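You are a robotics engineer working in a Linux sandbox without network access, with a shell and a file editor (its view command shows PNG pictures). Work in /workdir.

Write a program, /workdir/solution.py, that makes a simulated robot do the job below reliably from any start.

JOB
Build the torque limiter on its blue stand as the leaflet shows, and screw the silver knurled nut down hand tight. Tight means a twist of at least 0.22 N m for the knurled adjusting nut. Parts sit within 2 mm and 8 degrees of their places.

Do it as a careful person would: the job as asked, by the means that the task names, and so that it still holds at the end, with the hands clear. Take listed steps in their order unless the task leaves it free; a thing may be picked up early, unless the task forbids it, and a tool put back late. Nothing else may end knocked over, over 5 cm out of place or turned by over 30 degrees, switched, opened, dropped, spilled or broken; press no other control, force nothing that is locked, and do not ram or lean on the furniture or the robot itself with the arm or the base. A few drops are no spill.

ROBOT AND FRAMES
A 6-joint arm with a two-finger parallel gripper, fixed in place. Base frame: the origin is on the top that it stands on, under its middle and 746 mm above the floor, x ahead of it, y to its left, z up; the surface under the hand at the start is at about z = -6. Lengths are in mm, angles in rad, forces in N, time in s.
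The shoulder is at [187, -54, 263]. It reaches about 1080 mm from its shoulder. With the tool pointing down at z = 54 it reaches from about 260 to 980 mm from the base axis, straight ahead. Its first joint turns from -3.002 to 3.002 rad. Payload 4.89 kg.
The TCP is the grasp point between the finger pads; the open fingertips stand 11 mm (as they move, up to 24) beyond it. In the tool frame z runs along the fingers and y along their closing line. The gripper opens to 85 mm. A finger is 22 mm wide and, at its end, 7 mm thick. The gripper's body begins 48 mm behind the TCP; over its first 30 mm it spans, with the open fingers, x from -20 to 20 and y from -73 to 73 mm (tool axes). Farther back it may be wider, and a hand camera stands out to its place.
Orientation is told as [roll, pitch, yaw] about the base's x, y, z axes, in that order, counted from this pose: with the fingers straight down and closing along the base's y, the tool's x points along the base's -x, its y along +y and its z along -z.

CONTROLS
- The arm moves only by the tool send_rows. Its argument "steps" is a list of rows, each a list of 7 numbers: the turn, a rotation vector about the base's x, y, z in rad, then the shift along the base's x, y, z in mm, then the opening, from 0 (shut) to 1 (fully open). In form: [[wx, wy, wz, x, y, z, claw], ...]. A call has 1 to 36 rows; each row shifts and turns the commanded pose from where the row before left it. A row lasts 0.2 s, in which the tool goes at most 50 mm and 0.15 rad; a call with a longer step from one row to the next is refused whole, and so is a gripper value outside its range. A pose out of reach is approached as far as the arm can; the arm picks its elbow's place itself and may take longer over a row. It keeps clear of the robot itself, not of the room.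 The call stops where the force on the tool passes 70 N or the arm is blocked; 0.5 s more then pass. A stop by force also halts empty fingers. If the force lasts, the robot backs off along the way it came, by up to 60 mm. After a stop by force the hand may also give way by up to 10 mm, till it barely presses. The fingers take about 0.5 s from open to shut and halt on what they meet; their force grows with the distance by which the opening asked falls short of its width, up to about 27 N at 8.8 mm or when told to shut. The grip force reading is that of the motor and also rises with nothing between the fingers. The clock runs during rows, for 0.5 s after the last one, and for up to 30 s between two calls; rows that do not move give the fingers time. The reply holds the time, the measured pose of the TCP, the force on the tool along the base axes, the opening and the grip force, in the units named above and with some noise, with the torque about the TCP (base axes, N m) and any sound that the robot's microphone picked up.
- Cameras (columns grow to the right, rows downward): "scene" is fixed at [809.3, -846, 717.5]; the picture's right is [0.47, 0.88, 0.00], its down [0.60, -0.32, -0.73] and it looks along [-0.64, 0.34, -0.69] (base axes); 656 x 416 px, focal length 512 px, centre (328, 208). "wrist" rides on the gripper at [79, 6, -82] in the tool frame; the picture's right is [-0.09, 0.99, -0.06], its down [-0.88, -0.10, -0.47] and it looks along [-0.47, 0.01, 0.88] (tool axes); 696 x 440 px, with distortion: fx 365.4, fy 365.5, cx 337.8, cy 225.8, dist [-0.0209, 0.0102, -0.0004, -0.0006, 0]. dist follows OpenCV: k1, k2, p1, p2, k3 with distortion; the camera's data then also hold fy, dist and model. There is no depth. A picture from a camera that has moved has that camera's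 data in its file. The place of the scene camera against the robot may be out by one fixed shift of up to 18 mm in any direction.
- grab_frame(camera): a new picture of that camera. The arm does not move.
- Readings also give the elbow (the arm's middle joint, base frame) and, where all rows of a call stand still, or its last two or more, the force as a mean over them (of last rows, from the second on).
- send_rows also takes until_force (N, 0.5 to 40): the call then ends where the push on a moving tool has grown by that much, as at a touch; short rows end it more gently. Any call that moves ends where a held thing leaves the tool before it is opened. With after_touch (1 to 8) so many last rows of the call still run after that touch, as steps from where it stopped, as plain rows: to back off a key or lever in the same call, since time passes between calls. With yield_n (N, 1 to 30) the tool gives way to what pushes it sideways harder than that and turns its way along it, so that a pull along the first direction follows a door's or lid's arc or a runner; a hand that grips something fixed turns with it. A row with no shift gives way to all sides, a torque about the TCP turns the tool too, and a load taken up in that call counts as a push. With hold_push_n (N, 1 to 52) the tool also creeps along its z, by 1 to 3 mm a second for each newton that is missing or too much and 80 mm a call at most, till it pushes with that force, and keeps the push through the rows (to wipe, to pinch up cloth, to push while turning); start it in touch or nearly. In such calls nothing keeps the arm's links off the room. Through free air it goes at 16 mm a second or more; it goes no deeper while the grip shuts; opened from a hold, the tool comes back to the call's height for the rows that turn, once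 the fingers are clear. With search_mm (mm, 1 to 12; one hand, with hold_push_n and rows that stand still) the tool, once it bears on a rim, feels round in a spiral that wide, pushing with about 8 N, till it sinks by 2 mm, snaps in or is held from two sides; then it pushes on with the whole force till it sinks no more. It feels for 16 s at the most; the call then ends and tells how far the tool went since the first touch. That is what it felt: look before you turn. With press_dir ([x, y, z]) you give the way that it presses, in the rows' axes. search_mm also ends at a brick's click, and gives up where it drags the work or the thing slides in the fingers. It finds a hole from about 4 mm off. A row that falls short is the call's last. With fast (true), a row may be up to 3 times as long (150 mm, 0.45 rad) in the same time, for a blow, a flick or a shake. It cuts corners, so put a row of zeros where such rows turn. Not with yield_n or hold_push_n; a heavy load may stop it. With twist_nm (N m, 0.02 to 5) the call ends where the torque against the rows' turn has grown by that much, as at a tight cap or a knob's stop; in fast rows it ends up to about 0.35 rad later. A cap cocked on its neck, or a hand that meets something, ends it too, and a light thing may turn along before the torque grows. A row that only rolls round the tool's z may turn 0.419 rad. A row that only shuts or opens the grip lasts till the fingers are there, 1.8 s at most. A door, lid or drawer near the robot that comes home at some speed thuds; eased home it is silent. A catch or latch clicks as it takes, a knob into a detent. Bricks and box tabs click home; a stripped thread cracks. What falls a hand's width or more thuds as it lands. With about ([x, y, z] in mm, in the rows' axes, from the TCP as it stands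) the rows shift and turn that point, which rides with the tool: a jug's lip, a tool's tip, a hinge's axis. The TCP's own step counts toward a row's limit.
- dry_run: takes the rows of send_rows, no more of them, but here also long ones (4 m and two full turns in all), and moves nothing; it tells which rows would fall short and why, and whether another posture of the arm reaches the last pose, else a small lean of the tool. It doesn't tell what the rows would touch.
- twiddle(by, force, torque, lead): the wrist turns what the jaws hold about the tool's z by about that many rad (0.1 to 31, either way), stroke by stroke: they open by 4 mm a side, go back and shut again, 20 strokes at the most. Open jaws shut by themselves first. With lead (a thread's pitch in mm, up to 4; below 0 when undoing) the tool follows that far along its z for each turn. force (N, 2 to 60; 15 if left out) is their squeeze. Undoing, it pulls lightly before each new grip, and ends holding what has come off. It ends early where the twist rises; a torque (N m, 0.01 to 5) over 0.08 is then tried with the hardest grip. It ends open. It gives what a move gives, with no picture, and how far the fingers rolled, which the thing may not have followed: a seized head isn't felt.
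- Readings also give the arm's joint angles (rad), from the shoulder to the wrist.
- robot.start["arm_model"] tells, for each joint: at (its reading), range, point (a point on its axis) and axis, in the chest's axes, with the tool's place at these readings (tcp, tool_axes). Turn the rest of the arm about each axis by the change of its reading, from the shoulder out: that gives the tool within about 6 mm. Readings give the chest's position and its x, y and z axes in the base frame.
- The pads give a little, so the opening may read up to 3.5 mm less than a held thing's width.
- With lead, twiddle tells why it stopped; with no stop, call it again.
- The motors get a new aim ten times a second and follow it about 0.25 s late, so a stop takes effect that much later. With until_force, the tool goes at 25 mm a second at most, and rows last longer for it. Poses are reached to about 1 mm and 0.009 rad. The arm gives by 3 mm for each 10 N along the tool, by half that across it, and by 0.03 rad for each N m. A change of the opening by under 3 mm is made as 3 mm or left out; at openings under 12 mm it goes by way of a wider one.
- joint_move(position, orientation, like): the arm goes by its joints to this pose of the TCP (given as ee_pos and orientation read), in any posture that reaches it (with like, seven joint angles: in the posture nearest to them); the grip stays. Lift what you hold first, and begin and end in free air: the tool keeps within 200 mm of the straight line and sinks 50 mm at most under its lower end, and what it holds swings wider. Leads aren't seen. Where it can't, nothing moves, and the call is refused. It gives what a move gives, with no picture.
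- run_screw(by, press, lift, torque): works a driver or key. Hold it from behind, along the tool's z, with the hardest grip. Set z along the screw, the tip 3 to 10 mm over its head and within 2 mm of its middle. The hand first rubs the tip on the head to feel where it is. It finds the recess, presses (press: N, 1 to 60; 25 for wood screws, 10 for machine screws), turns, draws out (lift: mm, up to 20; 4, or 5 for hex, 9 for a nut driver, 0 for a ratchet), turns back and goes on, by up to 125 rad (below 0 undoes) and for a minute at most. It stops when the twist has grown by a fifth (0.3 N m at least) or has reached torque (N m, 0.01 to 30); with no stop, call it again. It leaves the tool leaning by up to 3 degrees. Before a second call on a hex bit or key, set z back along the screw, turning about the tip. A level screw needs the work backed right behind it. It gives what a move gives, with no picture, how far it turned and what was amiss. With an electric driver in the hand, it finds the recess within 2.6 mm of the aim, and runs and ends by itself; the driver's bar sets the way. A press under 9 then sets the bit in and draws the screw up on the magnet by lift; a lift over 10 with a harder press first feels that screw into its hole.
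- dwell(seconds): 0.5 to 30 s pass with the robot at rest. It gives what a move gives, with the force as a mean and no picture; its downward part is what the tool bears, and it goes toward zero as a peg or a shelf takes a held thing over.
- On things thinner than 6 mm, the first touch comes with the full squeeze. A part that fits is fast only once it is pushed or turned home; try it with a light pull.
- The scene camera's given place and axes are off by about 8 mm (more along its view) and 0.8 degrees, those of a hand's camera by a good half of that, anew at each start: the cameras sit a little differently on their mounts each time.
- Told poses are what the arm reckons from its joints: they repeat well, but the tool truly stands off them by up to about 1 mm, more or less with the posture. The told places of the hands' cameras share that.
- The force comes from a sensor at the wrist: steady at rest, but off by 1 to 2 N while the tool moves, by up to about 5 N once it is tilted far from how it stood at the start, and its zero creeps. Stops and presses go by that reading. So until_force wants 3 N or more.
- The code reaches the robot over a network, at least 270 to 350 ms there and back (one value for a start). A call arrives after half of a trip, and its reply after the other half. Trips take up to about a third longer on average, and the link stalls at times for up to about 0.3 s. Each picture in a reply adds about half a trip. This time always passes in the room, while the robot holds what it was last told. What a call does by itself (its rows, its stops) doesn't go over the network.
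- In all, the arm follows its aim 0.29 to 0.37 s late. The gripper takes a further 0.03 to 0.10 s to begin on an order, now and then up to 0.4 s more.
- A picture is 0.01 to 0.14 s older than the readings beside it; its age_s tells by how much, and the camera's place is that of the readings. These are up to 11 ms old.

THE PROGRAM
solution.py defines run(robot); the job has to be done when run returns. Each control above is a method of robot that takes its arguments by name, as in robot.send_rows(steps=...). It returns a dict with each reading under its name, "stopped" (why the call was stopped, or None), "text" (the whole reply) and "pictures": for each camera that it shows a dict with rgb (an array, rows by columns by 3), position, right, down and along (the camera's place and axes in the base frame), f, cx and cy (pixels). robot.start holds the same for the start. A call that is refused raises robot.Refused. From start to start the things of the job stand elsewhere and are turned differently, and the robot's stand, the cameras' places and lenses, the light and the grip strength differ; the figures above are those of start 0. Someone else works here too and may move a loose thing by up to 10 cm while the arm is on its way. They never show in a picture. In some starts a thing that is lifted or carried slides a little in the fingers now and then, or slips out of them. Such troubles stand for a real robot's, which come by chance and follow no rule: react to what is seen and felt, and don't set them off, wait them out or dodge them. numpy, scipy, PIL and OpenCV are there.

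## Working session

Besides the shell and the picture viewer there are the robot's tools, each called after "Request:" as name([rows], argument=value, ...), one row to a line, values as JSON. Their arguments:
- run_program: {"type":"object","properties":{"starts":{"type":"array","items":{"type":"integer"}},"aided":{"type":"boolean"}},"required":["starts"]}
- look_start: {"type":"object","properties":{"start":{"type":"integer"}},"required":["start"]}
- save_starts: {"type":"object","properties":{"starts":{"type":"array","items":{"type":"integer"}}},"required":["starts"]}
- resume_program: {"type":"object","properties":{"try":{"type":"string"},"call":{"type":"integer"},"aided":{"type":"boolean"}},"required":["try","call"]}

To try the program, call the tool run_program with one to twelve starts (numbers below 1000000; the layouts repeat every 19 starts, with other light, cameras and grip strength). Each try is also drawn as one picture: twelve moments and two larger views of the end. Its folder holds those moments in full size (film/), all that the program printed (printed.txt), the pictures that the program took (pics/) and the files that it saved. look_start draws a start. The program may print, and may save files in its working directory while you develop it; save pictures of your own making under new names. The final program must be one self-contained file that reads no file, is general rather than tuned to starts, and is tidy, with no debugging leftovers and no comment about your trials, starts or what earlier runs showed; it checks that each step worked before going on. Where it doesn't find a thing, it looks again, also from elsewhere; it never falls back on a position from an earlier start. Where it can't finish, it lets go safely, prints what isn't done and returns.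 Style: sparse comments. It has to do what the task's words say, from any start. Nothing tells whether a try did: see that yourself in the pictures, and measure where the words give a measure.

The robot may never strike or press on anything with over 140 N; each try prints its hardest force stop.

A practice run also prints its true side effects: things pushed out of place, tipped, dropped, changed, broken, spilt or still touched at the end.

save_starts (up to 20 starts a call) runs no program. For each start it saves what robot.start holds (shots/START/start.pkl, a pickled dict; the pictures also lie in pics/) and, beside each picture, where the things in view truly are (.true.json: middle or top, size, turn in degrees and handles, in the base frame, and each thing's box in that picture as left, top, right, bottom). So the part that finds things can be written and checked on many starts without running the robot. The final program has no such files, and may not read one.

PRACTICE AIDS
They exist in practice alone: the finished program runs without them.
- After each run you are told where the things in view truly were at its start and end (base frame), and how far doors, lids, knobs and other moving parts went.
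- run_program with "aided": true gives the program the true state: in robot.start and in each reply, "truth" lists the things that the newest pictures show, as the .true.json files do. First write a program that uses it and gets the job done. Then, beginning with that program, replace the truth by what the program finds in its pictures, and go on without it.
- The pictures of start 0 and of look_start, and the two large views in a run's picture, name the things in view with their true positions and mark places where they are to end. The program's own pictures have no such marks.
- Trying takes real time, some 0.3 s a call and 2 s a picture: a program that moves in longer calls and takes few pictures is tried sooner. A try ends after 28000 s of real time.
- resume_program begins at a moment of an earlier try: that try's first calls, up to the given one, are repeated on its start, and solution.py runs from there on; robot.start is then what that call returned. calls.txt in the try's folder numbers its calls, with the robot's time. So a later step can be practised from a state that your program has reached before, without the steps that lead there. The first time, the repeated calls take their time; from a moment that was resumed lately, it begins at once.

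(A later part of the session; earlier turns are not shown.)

View /workdir/runs/035_start215/film.png

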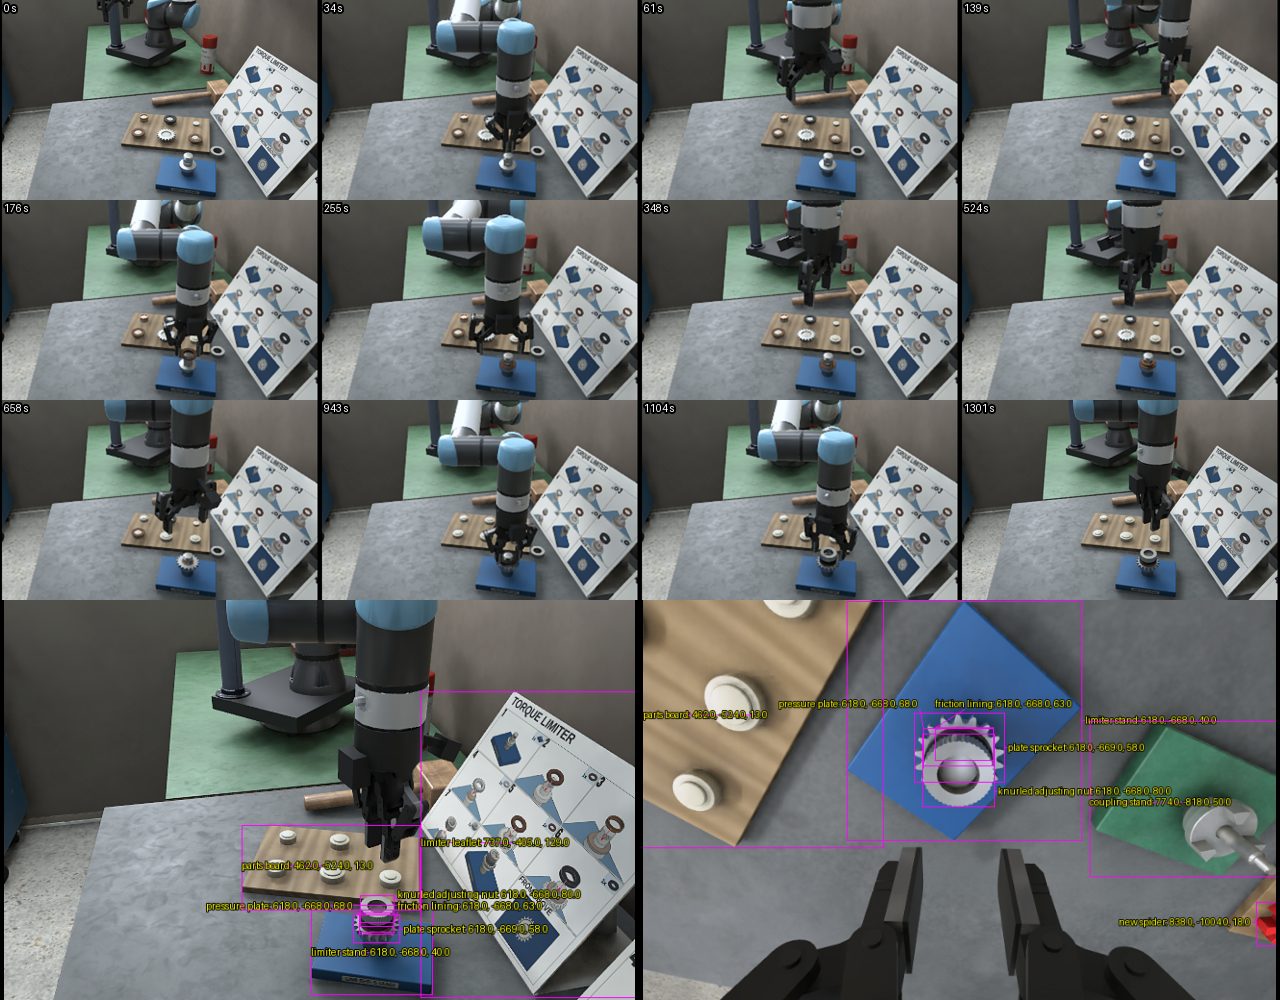

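Request:
run_program(starts=[218,219,220,221,222,223,224,225,226,227,228,229])

```text
start 218: the program ran to its end; ended at 623 s after 252 calls; force stops 0; side effects: none; picture: runs/036_start218/film.png
truly, at the start (base frame, mm): limiter stand middle [137.0, 867.0, 33.0], turned -140.0 degrees; friction lining middle [228.0, 662.0, 20.0], turned -86.0 degrees; bronze centre bush middle [218.0, 573.0, 21.0], turned 81.0 degrees; plate sprocket middle [140.0, 674.0, 21.0], turned -93.0 degrees; friction lining middle [52.0, 685.0, 20.0], turned -83.0 degrees; pressure plate middle [128.0, 584.0, 21.0], turned 128.0 degrees; knurled adjusting nut middle [319.0, 648.0, 2.0], turned 33.0 degrees; limiter leaflet middle [-114.0, 758.0, 132.0], turned 82.0 degrees; wooden mallet middle [-84.0, 458.0, 26.0], turned -178.0 degrees; lid middle [-220.0, 304.0, 136.0], turned 77.0 degrees; parts board middle [134.0, 628.0, 7.0], turned 83.0 degrees; bench oil can middle [-220.0, 304.0, 69.0], turned 77.0 degrees
truly, at the end (base frame, mm): limiter stand middle [137.0, 867.0, 33.0], turned -140.0 degrees; plate sprocket middle [137.0, 867.0, 51.0], turned -100.0 degrees; friction lining middle [137.0, 867.0, 56.0], turned -90.0 degrees; pressure plate middle [137.0, 867.0, 61.0], turned -141.0 degrees; knurled adjusting nut middle [137.0, 867.0, 72.0], turned -32.0 degrees; coupling stand middle [212.0, 1030.0, 45.0], turned 122.0 degrees; limiter leaflet middle [-114.0, 758.0, 132.0], turned 82.0 degrees; parts board middle [134.0, 628.0, 7.0], turned 83.0 degrees; coupling leaflet middle [-53.0, 1224.0, 132.0], turned 82.0 degrees; parts board middle [306.0, 1224.0, 4.0], turned 69.0 degrees
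The torque limiter is built and its nut is tight.

start 219: the program ran to its end; ended at 607 s after 238 calls; force stops 0; side effects: none; picture: runs/036_start219/film.png
truly, at the start (base frame, mm): limiter stand middle [494.0, -107.0, 35.0], turned 158.0 degrees; friction lining middle [633.0, -37.0, 22.0], turned 39.0 degrees; bronze centre bush middle [701.0, 14.0, 23.0], turned 39.0 degrees; plate sprocket middle [684.0, -104.0, 23.0], turned -128.0 degrees; friction lining middle [734.0, -173.0, 22.0], turned 42.0 degrees; pressure plate middle [751.0, -53.0, 23.0], turned 70.0 degrees; knurled adjusting nut middle [617.0, -268.0, 5.0], turned 13.0 degrees; coupling stand middle [302.0, -219.0, 46.0], turned -168.0 degrees; parts board middle [717.0, -78.0, 10.0], turned -143.0 degrees
truly, at the end (base frame, mm): limiter stand middle [493.0, -106.0, 35.0], turned 159.0 degrees; friction lining middle [494.0, -106.0, 55.0], turned 30.0 degrees; plate sprocket middle [494.0, -106.0, 51.0], turned -142.0 degrees; pressure plate middle [494.0, -106.0, 60.0], turned -22.0 degrees; knurled adjusting nut middle [493.0, -106.0, 70.0], turned 93.0 degrees; coupling stand middle [302.0, -219.0, 46.0], turned -168.0 degrees; parts board middle [717.0, -79.0, 10.0], turned -143.0 degrees; limiter leaflet middle [703.0, -417.0, 131.0], turned -169.0 degrees; upper coupling hub middle [144.0, -250.0, 28.0], turned -168.0 degrees; new spider middle [126.0, -170.0, 17.0], turned -168.0 degrees
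The torque limiter is built and its nut is tight.

start 220: the program ran to its end; ended at 670 s after 212 calls; force stops 0; side effects: none; picture: runs/036_start220/film.png
truly, at the start (base frame, mm): limiter stand middle [571.0, -236.0, 35.0], turned 67.0 degrees; friction lining middle [719.0, -135.0, 21.0], turned 16.0 degrees; bronze centre bush middle [808.0, -131.0, 22.0], turned 0.0 degrees; plate sprocket middle [721.0, -222.0, 22.0], turned 172.0 degrees; friction lining middle [724.0, -315.0, 21.0], turned 156.0 degrees; pressure plate middle [811.0, -220.0, 22.0], turned 19.0 degrees; knurled adjusting nut middle [909.0, -219.0, 3.0], turned 101.0 degrees; coupling leaflet middle [259.0, -571.0, 130.0], turned -174.0 degrees; scrap tray middle [161.0, -412.0, 8.0], turned -174.0 degrees; upper coupling hub middle [193.0, -285.0, 26.0], turned -174.0 degrees; coupling stand middle [374.0, -281.0, 44.0], turned 176.0 degrees; parts board middle [144.0, -248.0, 5.0], turned -174.0 degrees; new spider middle [184.0, -202.0, 15.0], turned -174.0 degrees; cracked spider middle [90.0, -204.0, 15.0], turned -174.0 degrees
truly, at the end (base frame, mm): limiter stand middle [571.0, -236.0, 35.0], turned 67.0 degrees; friction lining middle [719.0, -135.0, 21.0], turned 16.0 degrees; bronze centre bush middle [571.0, -236.0, 52.0], turned -14.0 degrees; plate sprocket middle [721.0, -223.0, 22.0], turned 172.0 degrees; friction lining middle [571.0, -236.0, 47.0], turned 157.0 degrees; pressure plate middle [811.0, -220.0, 22.0], turned 14.0 degrees; knurled adjusting nut middle [909.0, -219.0, 3.0], turned 101.0 degrees; parts board middle [766.0, -222.0, 9.0], turned -178.0 degrees; limiter leaflet middle [731.0, -494.0, 130.0], turned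 -173.0 degrees; coupling stand middle [374.0, -281.0, 44.0], turned 176.0 degrees
The bush has to be taken again: something is in the fingers' way
Not finished: the sprocket wasn't found. Still to be fitted: sprocket, lining, plate, nut.

start 221: the program ran to its end; ended at 633 s after 258 calls; force stops 0; side effects: none; picture: runs/036_start221/film.png
truly, at the start (base frame, mm): limiter stand middle [471.0, -107.0, 31.0], turned -40.0 degrees; friction lining middle [672.0, -191.0, 18.0], turned 170.0 degrees; bronze centre bush middle [767.0, -22.0, 19.0], turned 171.0 degrees; plate sprocket middle [676.0, -106.0, 19.0], turned 18.0 degrees; friction lining middle [764.0, -110.0, 18.0], turned 175.0 degrees; pressure plate middle [680.0, -19.0, 19.0], turned -149.0 degrees; knurled adjusting nut middle [546.0, -317.0, 1.0], turned 96.0 degrees; coupling stand middle [298.0, -268.0, 44.0], turned 175.0 degrees; parts board middle [720.0, -107.0, 6.0], turned 178.0 degrees; limiter leaflet middle [664.0, -461.0, 122.0], turned -168.0 degrees; upper coupling hub middle [117.0, -282.0, 22.0], turned -171.0 degrees; new spider middle [103.0, -198.0, 13.0], turned -171.0 degrees
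truly, at the end (base frame, mm): limiter stand middle [470.0, -107.0, 31.0], turned -40.0 degrees; friction lining middle [470.0, -107.0, 53.0], turned 162.0 degrees; plate sprocket middle [471.0, -107.0, 48.0], turned -1.0 degrees; pressure plate middle [470.0, -107.0, 58.0], turned 139.0 degrees; knurled adjusting nut middle [470.0, -107.0, 68.0], turned 27.0 degrees; coupling stand middle [298.0, -268.0, 44.0], turned 175.0 degrees; parts board middle [720.0, -107.0, 6.0], turned 178.0 degrees; limiter leaflet middle [664.0, -461.0, 122.0], turned -168.0 degrees
The torque limiter is built and its nut is tight.

start 222: the program ran to its end; ended at 624 s after 233 calls; force stops 0; side effects: none; picture: runs/036_start222/film.png
truly, at the start (base frame, mm): limiter stand middle [542.0, -157.0, 38.0], turned -26.0 degrees; friction lining middle [692.0, -31.0, 24.0], turned 14.0 degrees; bronze centre bush middle [787.0, -6.0, 25.0], turned -163.0 degrees; plate sprocket middle [716.0, -123.0, 25.0], turned -161.0 degrees; friction lining middle [809.0, -101.0, 24.0], turned 7.0 degrees; pressure plate middle [738.0, -221.0, 25.0], turned 52.0 degrees; knurled adjusting nut middle [828.0, 18.0, 17.0], turned 90.0 degrees
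truly, at the end (base frame, mm): limiter stand middle [541.0, -157.0, 38.0], turned -26.0 degrees; plate sprocket middle [541.0, -157.0, 57.0], turned 174.0 degrees; friction lining middle [541.0, -157.0, 63.0], turned -6.0 degrees; pressure plate middle [541.0, -157.0, 68.0], turned -27.0 degrees; knurled adjusting nut middle [541.0, -157.0, 80.0], turned 58.0 degrees; coupling stand middle [340.0, -197.0, 44.0], turned -172.0 degrees; parts board middle [763.0, -112.0, 10.0], turned -166.0 degrees; limiter leaflet middle [721.0, -401.0, 134.0], turned -169.0 degrees; upper coupling hub middle [181.0, -235.0, 24.0], turned -168.0 degrees; new spider middle [165.0, -158.0, 15.0], turned -168.0 degrees
The torque limiter is built and its nut is tight.

start 223: the program ran to its end; ended at 721 s after 278 calls; force stops 0; side effects: none; picture: runs/036_start223/film.png
truly, at the start (base frame, mm): limiter stand middle [878.0, 127.0, 32.0], turned -79.0 degrees; friction lining middle [711.0, -132.0, 18.0], turned -11.0 degrees; bronze centre bush middle [617.0, -132.0, 19.0], turned -177.0 degrees; plate sprocket middle [712.0, -38.0, 19.0], turned 2.0 degrees; friction lining middle [618.0, -38.0, 18.0], turned 11.0 degrees; pressure plate middle [711.0, 56.0, 19.0], turned 57.0 degrees; knurled adjusting nut middle [551.0, 54.0, 3.0], turned -17.0 degrees
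truly, at the end (base frame, mm): limiter stand middle [878.0, 127.0, 32.0], turned -79.0 degrees; plate sprocket middle [878.0, 127.0, 50.0], turned 1.0 degrees; friction lining middle [878.0, 127.0, 56.0], turned 23.0 degrees; pressure plate middle [878.0, 127.0, 61.0], turned 103.0 degrees; knurled adjusting nut middle [878.0, 127.0, 72.0], turned 79.0 degrees; coupling stand middle [1054.0, 83.0, 42.0], turned 7.0 degrees; limiter leaflet middle [732.0, 324.0, 115.0], turned 15.0 degrees; parts board middle [665.0, -38.0, 5.0], turned 0.0 degrees; upper coupling hub middle [1228.0, 121.0, 22.0], turned 10.0 degrees; coupling leaflet middle [1149.0, 400.0, 115.0], turned 10.0 degrees; new spider middle [1243.0, 32.0, 12.0], turned 10.0 degrees; scrap tray middle [1256.0, 247.0, 3.0], turned 10.0 degrees
The plate has to be taken again: stopped in row 3: the held thing left the tool; the commanded pose is now the measured one
The torque limiter is built and its nut is tight.

start 224: the program ran to its end; ended at 628 s after 261 calls; force stops 0; side effects: none; picture: runs/036_start224/film.png
truly, at the start (base frame, mm): limiter stand middle [206.0, 429.0, 33.0], turned 31.0 degrees; friction lining middle [60.0, 544.0, 20.0], turned 125.0 degrees; bronze centre bush middle [36.0, 631.0, 21.0], turned 118.0 degrees; plate sprocket middle [146.0, 567.0, 21.0], turned 84.0 degrees; friction lining middle [234.0, 587.0, 20.0], turned -69.0 degrees; pressure plate middle [123.0, 654.0, 21.0], turned 154.0 degrees; knurled adjusting nut middle [74.0, 738.0, 2.0], turned 22.0 degrees; coupling leaflet middle [541.0, 165.0, 129.0], turned -78.0 degrees; coupling stand middle [254.0, 270.0, 42.0], turned -65.0 degrees; scrap tray middle [393.0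, 51.0, 6.0], turned -78.0 degrees; upper coupling hub middle [265.0, 73.0, 25.0], turned -78.0 degrees; limiter leaflet middle [420.0, 626.0, 129.0], turned -79.0 degrees; parts board middle [231.0, 16.0, 4.0], turned -78.0 degrees
truly, at the end (base frame, mm): limiter stand middle [206.0, 428.0, 33.0], turned 31.0 degrees; friction lining middle [206.0, 429.0, 56.0], turned 105.0 degrees; plate sprocket middle [206.0, 429.0, 51.0], turned 71.0 degrees; pressure plate middle [206.0, 429.0, 61.0], turned -150.0 degrees; knurled adjusting nut middle [206.0, 428.0, 72.0], turned -76.0 degrees; coupling stand middle [254.0, 270.0, 42.0], turned -65.0 degrees; parts board middle [135.0, 610.0, 7.0], turned -75.0 degrees; limiter leaflet middle [420.0, 626.0, 129.0], turned -79.0 degrees; upper coupling hub middle [265.0, 73.0, 25.0], turned -78.0 degrees; new spider middle [177.0, 54.0, 15.0], turned -78.0 degrees; coupling leaflet middle [541.0, 165.0, 129.0], turned -78.0 degrees
The torque limiter is built and its nut is tight.

start 225: the program ran to its end; ended at 661 s after 255 calls; force stops 0; side effects: none; picture: runs/036_start225/film.png
truly, at the start (base frame, mm): limiter stand middle [767.0, -417.0, 39.0], turned 70.0 degrees; friction lining middle [546.0, -378.0, 25.0], turned -28.0 degrees; bronze centre bush middle [485.0, -307.0, 26.0], turned -59.0 degrees; plate sprocket middle [619.0, -316.0, 26.0], turned -45.0 degrees; friction lining middle [690.0, -251.0, 25.0], turned 115.0 degrees; pressure plate middle [558.0, -244.0, 26.0], turned -7.0 degrees; knurled adjusting nut middle [481.0, -384.0, 16.0], turned -173.0 degrees; lid middle [492.0, 253.0, 151.0], turned -39.0 degrees; wooden mallet middle [577.0, 67.0,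 30.0], turned 65.0 degrees; bench oil can middle [492.0, 253.0, 78.0], turned -39.0 degrees; limiter leaflet middle [828.0, -113.0, 135.0], turned -43.0 degrees
truly, at the end (base frame, mm): limiter stand middle [767.0, -417.0, 39.0], turned 70.0 degrees; plate sprocket middle [767.0, -416.0, 58.0], turned -30.0 degrees; friction lining middle [767.0, -417.0, 63.0], turned 113.0 degrees; pressure plate middle [767.0, -417.0, 68.0], turned -111.0 degrees; knurled adjusting nut middle [767.0, -417.0, 80.0], turned -173.0 degrees; coupling stand middle [895.0, -560.0, 45.0], turned -39.0 degrees; parts board middle [588.0, -280.0, 12.0], turned -49.0 degrees; limiter leaflet middle [828.0, -113.0, 135.0], turned -43.0 degrees; upper coupling hub middle [999.0, -668.0, 26.0], turned -43.0 degrees; coupling leaflet middle [1172.0, -434.0, 135.0], turned -43.0 degrees; parts board middle [1003.0, -732.0, 8.0], turned -43.0 degrees; scrap tray middle [1116.0, -611.0, 9.0], turned -43.0 degrees
The torque limiter is built and its nut is tight.

start 226: the program ran to its end; ended at 630 s after 241 calls; force stops 0; side effects: none; picture: runs/036_start226/film.png
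truly, at the start (base frame, mm): limiter stand middle [909.0, 51.0, 32.0], turned -142.0 degrees; friction lining middle [714.0, -95.0, 20.0], turned 178.0 degrees; bronze centre bush middle [630.0, -102.0, 21.0], turned 8.0 degrees; plate sprocket middle [706.0, -10.0, 21.0], turned -170.0 degrees; friction lining middle [698.0, 71.0, 20.0], turned -173.0 degrees; pressure plate middle [623.0, -18.0, 21.0], turned -132.0 degrees; knurled adjusting nut middle [708.0, -173.0, 3.0], turned -111.0 degrees; parts board middle [664.0, -14.0, 8.0], turned 5.0 degrees
truly, at the end (base frame, mm): limiter stand middle [909.0, 51.0, 32.0], turned -142.0 degrees; plate sprocket middle [909.0, 51.0, 48.0], turned 179.0 degrees; friction lining middle [909.0, 51.0, 53.0], turned -177.0 degrees; pressure plate middle [908.0, 51.0, 58.0], turned -142.0 degrees; knurled adjusting nut middle [909.0, 51.0, 68.0], turned 120.0 degrees; coupling stand middle [1096.0, 78.0, 45.0], turned 14.0 degrees; parts board middle [664.0, -15.0, 8.0], turned 5.0 degrees; limiter leaflet middle [702.0, 276.0, 126.0], turned 13.0 degrees; upper coupling hub middle [1249.0, 115.0, 27.0], turned 14.0 degrees; coupling leaflet middle [1147.0, 388.0, 126.0], turned 14.0 degrees; parts board middle [1306.0, 84.0, 6.0], turned 14.0 degrees; scrap tray middle [1266.0, 244.0, 9.0], turned 14.0 degrees
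The torque limiter is built and its nut is tight.

start 227: the program ran to its end; ended at 584 s after 249 calls; force stops 0; side effects: none; picture: runs/036_start227/film.png
truly, at the start (base frame, mm): limiter stand middle [69.0, 881.0, 36.0], turned 18.0 degrees; friction lining middle [186.0, 673.0, 23.0], turned -88.0 degrees; bronze centre bush middle [185.0, 584.0, 23.0], turned -73.0 degrees; plate sprocket middle [97.0, 675.0, 24.0], turned 71.0 degrees; friction lining middle [94.0, 584.0, 23.0], turned -83.0 degrees; pressure plate middle [8.0, 677.0, 24.0], turned 125.0 degrees; knurled adjusting nut middle [271.0, 662.0, 5.0], turned -63.0 degrees; parts board middle [96.0, 630.0, 10.0], turned 89.0 degrees
truly, at the end (base frame, mm): limiter stand middle [69.0, 881.0, 36.0], turned 18.0 degrees; plate sprocket middle [69.0, 881.0, 53.0], turned 78.0 degrees; friction lining middle [69.0, 881.0, 58.0], turned -82.0 degrees; pressure plate middle [69.0, 881.0, 63.0], turned -162.0 degrees; knurled adjusting nut middle [69.0, 881.0, 74.0], turned -19.0 degrees; coupling stand middle [76.0, 1059.0, 45.0], turned 94.0 degrees; parts board middle [96.0, 630.0, 10.0], turned 89.0 degrees; limiter leaflet middle [-183.0, 699.0, 129.0], turned 95.0 degrees; upper coupling hub middle [66.0, 1218.0, 26.0], turned 94.0 degrees; new spider middle [151.0, 1225.0, 17.0], turned 94.0 degrees; coupling leaflet middle [-221.0, 1161.0, 129.0], turned 94.0 degrees; parts board middle [105.0, 1267.0, 7.0], turned 94.0 degrees; scrap tray middle [-59.0, 1254.0, 8.0], turned 94.0 degrees
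The torque limiter is built and its nut is tight.

start 228: the program ran to its end; ended at 598 s after 251 calls; force stops 0; side effects: none; picture: runs/036_start228/film.png
truly, at the start (base frame, mm): limiter stand middle [174.0, -526.0, 34.0], turned -176.0 degrees; friction lining middle [406.0, -602.0, 20.0], turned -40.0 degrees; bronze centre bush middle [471.0, -666.0, 21.0], turned -32.0 degrees; plate sprocket middle [343.0, -666.0, 21.0], turned -45.0 degrees; friction lining middle [406.0, -730.0, 20.0], turned 155.0 degrees; pressure plate middle [279.0, -733.0, 21.0], turned -32.0 degrees; knurled adjusting nut middle [110.0, -666.0, 2.0], turned 91.0 degrees; parts board middle [375.0, -698.0, 7.0], turned 135.0 degrees
truly, at the end (base frame, mm): limiter stand middle [174.0, -526.0, 34.0], turned -176.0 degrees; friction lining middle [174.0, -526.0, 56.0], turned -58.0 degrees; plate sprocket middle [174.0, -526.0, 51.0], turned -56.0 degrees; pressure plate middle [174.0, -526.0, 61.0], turned 4.0 degrees; knurled adjusting nut middle [174.0, -526.0, 72.0], turned 120.0 degrees; coupling stand middle [24.0, -415.0, 43.0], turned 138.0 degrees; parts board middle [374.0, -698.0, 7.0], turned 135.0 degrees; limiter leaflet middle [82.0, -859.0, 128.0], turned 137.0 degrees; upper coupling hub middle [-92.0, -307.0, 24.0], turned 138.0 degrees; new spider middle [-34.0, -243.0, 14.0], turned 138.0 degrees; parts board middle [-97.0, -244.0, 4.0], turned 138.0 degrees
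The torque limiter is built and its nut is tight.

start 229: the program ran to its end; ended at 613 s after 238 calls; force stops 0; side effects: none; picture: runs/036_start229/film.png
truly, at the start (base frame, mm): limiter stand middle [548.0, -229.0, 38.0], turned -133.0 degrees; friction lining middle [724.0, -195.0, 24.0], turned -15.0 degrees; bronze centre bush middle [820.0, -188.0, 25.0], turned -4.0 degrees; plate sprocket middle [731.0, -291.0, 25.0], turned -177.0 degrees; friction lining middle [826.0, -283.0, 24.0], turned 25.0 degrees; pressure plate middle [739.0, -388.0, 25.0], turned 53.0 degrees; knurled adjusting nut middle [863.0, -425.0, 18.0], turned 145.0 degrees; coupling stand middle [388.0, -332.0, 47.0], turned 136.0 degrees; new spider middle [200.0, -217.0, 18.0], turned 176.0 degrees
truly, at the end (base frame, mm): limiter stand middle [548.0, -229.0, 38.0], turned -132.0 degrees; friction lining middle [548.0, -229.0, 62.0], turned -25.0 degrees; plate sprocket middle [548.0, -229.0, 57.0], turned 167.0 degrees; pressure plate middle [548.0, -229.0, 68.0], turned 47.0 degrees; knurled adjusting nut middle [548.0, -229.0, 79.0], turned -107.0 degrees; coupling stand middle [388.0, -332.0, 47.0], turned 136.0 degrees; parts board middle [779.0, -288.0, 11.0], turned -176.0 degrees; new spider middle [200.0, -217.0, 18.0], turned 176.0 degrees; upper coupling hub middle [193.0, -307.0, 25.0], turned 176.0 degrees; limiter leaflet middle [673.0, -603.0, 136.0], turned 176.0 degrees; parts board middle [149.0, -258.0, 7.0], turned 176.0 degrees
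The torque limiter is built and its nut is tight.
```

View /workdir/runs/036_start220/film.png

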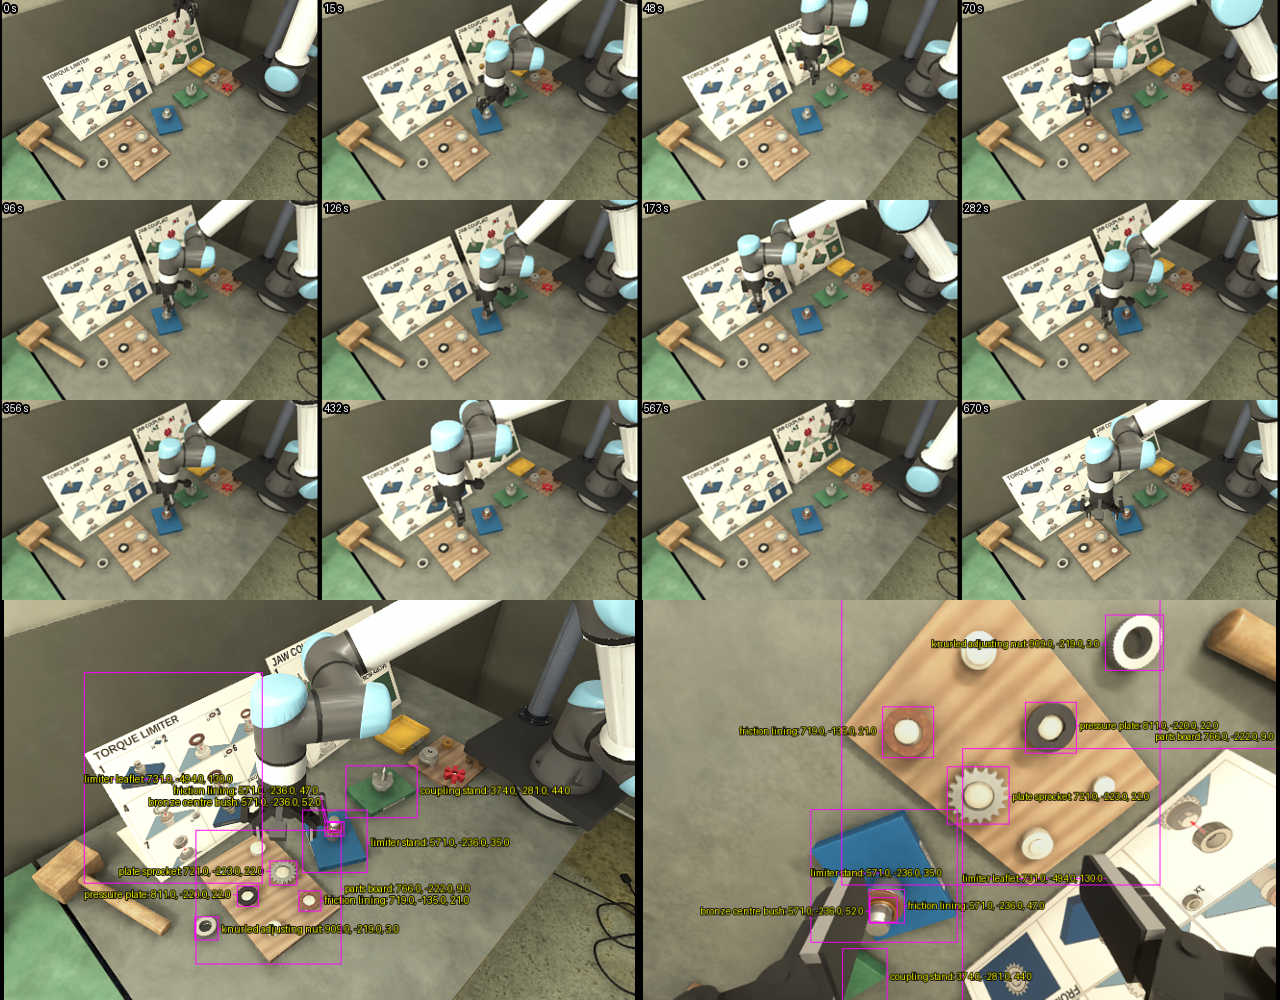

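```bash
cd /workdir && ls src dev && ls runs/036_start220/pics | head -100 | tr '\n' ' ' && wc -l src/*.py && cat dev/build.sh dev/sub.py
```

```text
dev:
a.png
b.png
ba.pkl
base.py
build.sh
cal.pkl
data.py
exp1.py
exp2.py
far.pkl
h_drop.py
h_flip.py
h_flip1.py
h_jam.py
m.png
m2.png
mkres.py
mont.py
near.pkl
nuts.pkl
ov.py
post.py
s.sh
sc0.png
sc1.png
sc2.png
sc3.png
sub.py
sum.py
t1.py
t10.py
t11.py
t12.py
t13.py
t14.py
t15.py
t16.py
t17.py
t18.py
t19.py
t2.py
t20.py
t21.py
t22.py
t23.py
t24.py
t25.py
t26.py
t27.py
t28.py
t29.py
t3.py
t4.py
t5.py
t6.py
t7.py
t8.py
t9.py
vis0.py
wr0.png
wr1.png
wr2.png
wr3.png
wrap.py
x1.py

src:
a_vision.py
b_hand.py
c_job.py
000_scene.json 000_scene.png 000_wrist.json 000_wrist.png 001_wrist.json 001_wrist.png 002_scene.json 002_scene.png 003_scene.json 003_scene.png 007_wrist.json 007_wrist.png 009_wrist.json 009_wrist.png 012_wrist.json 012_wrist.png 014_wrist.json 014_wrist.png 017_wrist.json 017_wrist.png 031_wrist.json 031_wrist.png 034_wrist.json 034_wrist.png 038_wrist.json 038_wrist.png 040_wrist.json 040_wrist.png 057_wrist.json 057_wrist.png 059_wrist.json 059_wrist.png 083_wrist.json 083_wrist.png 085_wrist.json 085_wrist.png 092_wrist.json 092_wrist.png 095_wrist.json 095_wrist.png 103_wrist.json 103_wrist.png 105_wrist.json 105_wrist.png 111_wrist.json 111_wrist.png 113_wrist.json 113_wrist.png 127_wrist.json 127_wrist.png 129_wrist.json 129_wrist.png 135_wrist.json 135_wrist.png 137_wrist.json 137_wrist.png 147_wrist.json 147_wrist.png 149_wrist.json 149_wrist.png 172_wrist.json 172_wrist.png 175_wrist.json 175_wrist.png 177_wrist.json 177_wrist.png 179_wrist.json 179_wrist.png 182_wrist.json 182_wrist.png 184_wrist.json 184_wrist.png 187_wrist.json 187_wrist.png 189_wrist.json 189_wrist.png 192_wrist.json 192_wrist.png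 194_wrist.json 194_wrist.png 197_wrist.json 197_wrist.png 199_wrist.json 199_wrist.png 203_wrist.json 203_wrist.png 205_wrist.json 205_wrist.png 208_wrist.json 208_wrist.png 210_wrist.json 210_wrist.png 213_wrist.json 213_wrist.png 215_wrist.json 215_wrist.png 217_wrist.json 217_wrist.png 219_wrist.json 219_wrist.png   588 src/a_vision.py
  175 src/b_hand.py
  440 src/c_job.py
 1203 total
#!/bin/bash
cd /workdir; cat src/*.py dev/wrap.py "$@" > solution.py; python3 -m py_compile solution.py && wc -l src/*.py | tail -1
def sub(p,*pairs):
    s=open(p).read()
    for a,b in zip(pairs[::2],pairs[1::2]):
        assert s.count(a)==1,(p,a,s.count(a)); s=s.replace(a,b)
    open(p,'w').write(s)
V,H,J='src/a_vision.py','src/b_hand.py','src/c_job.py'
```

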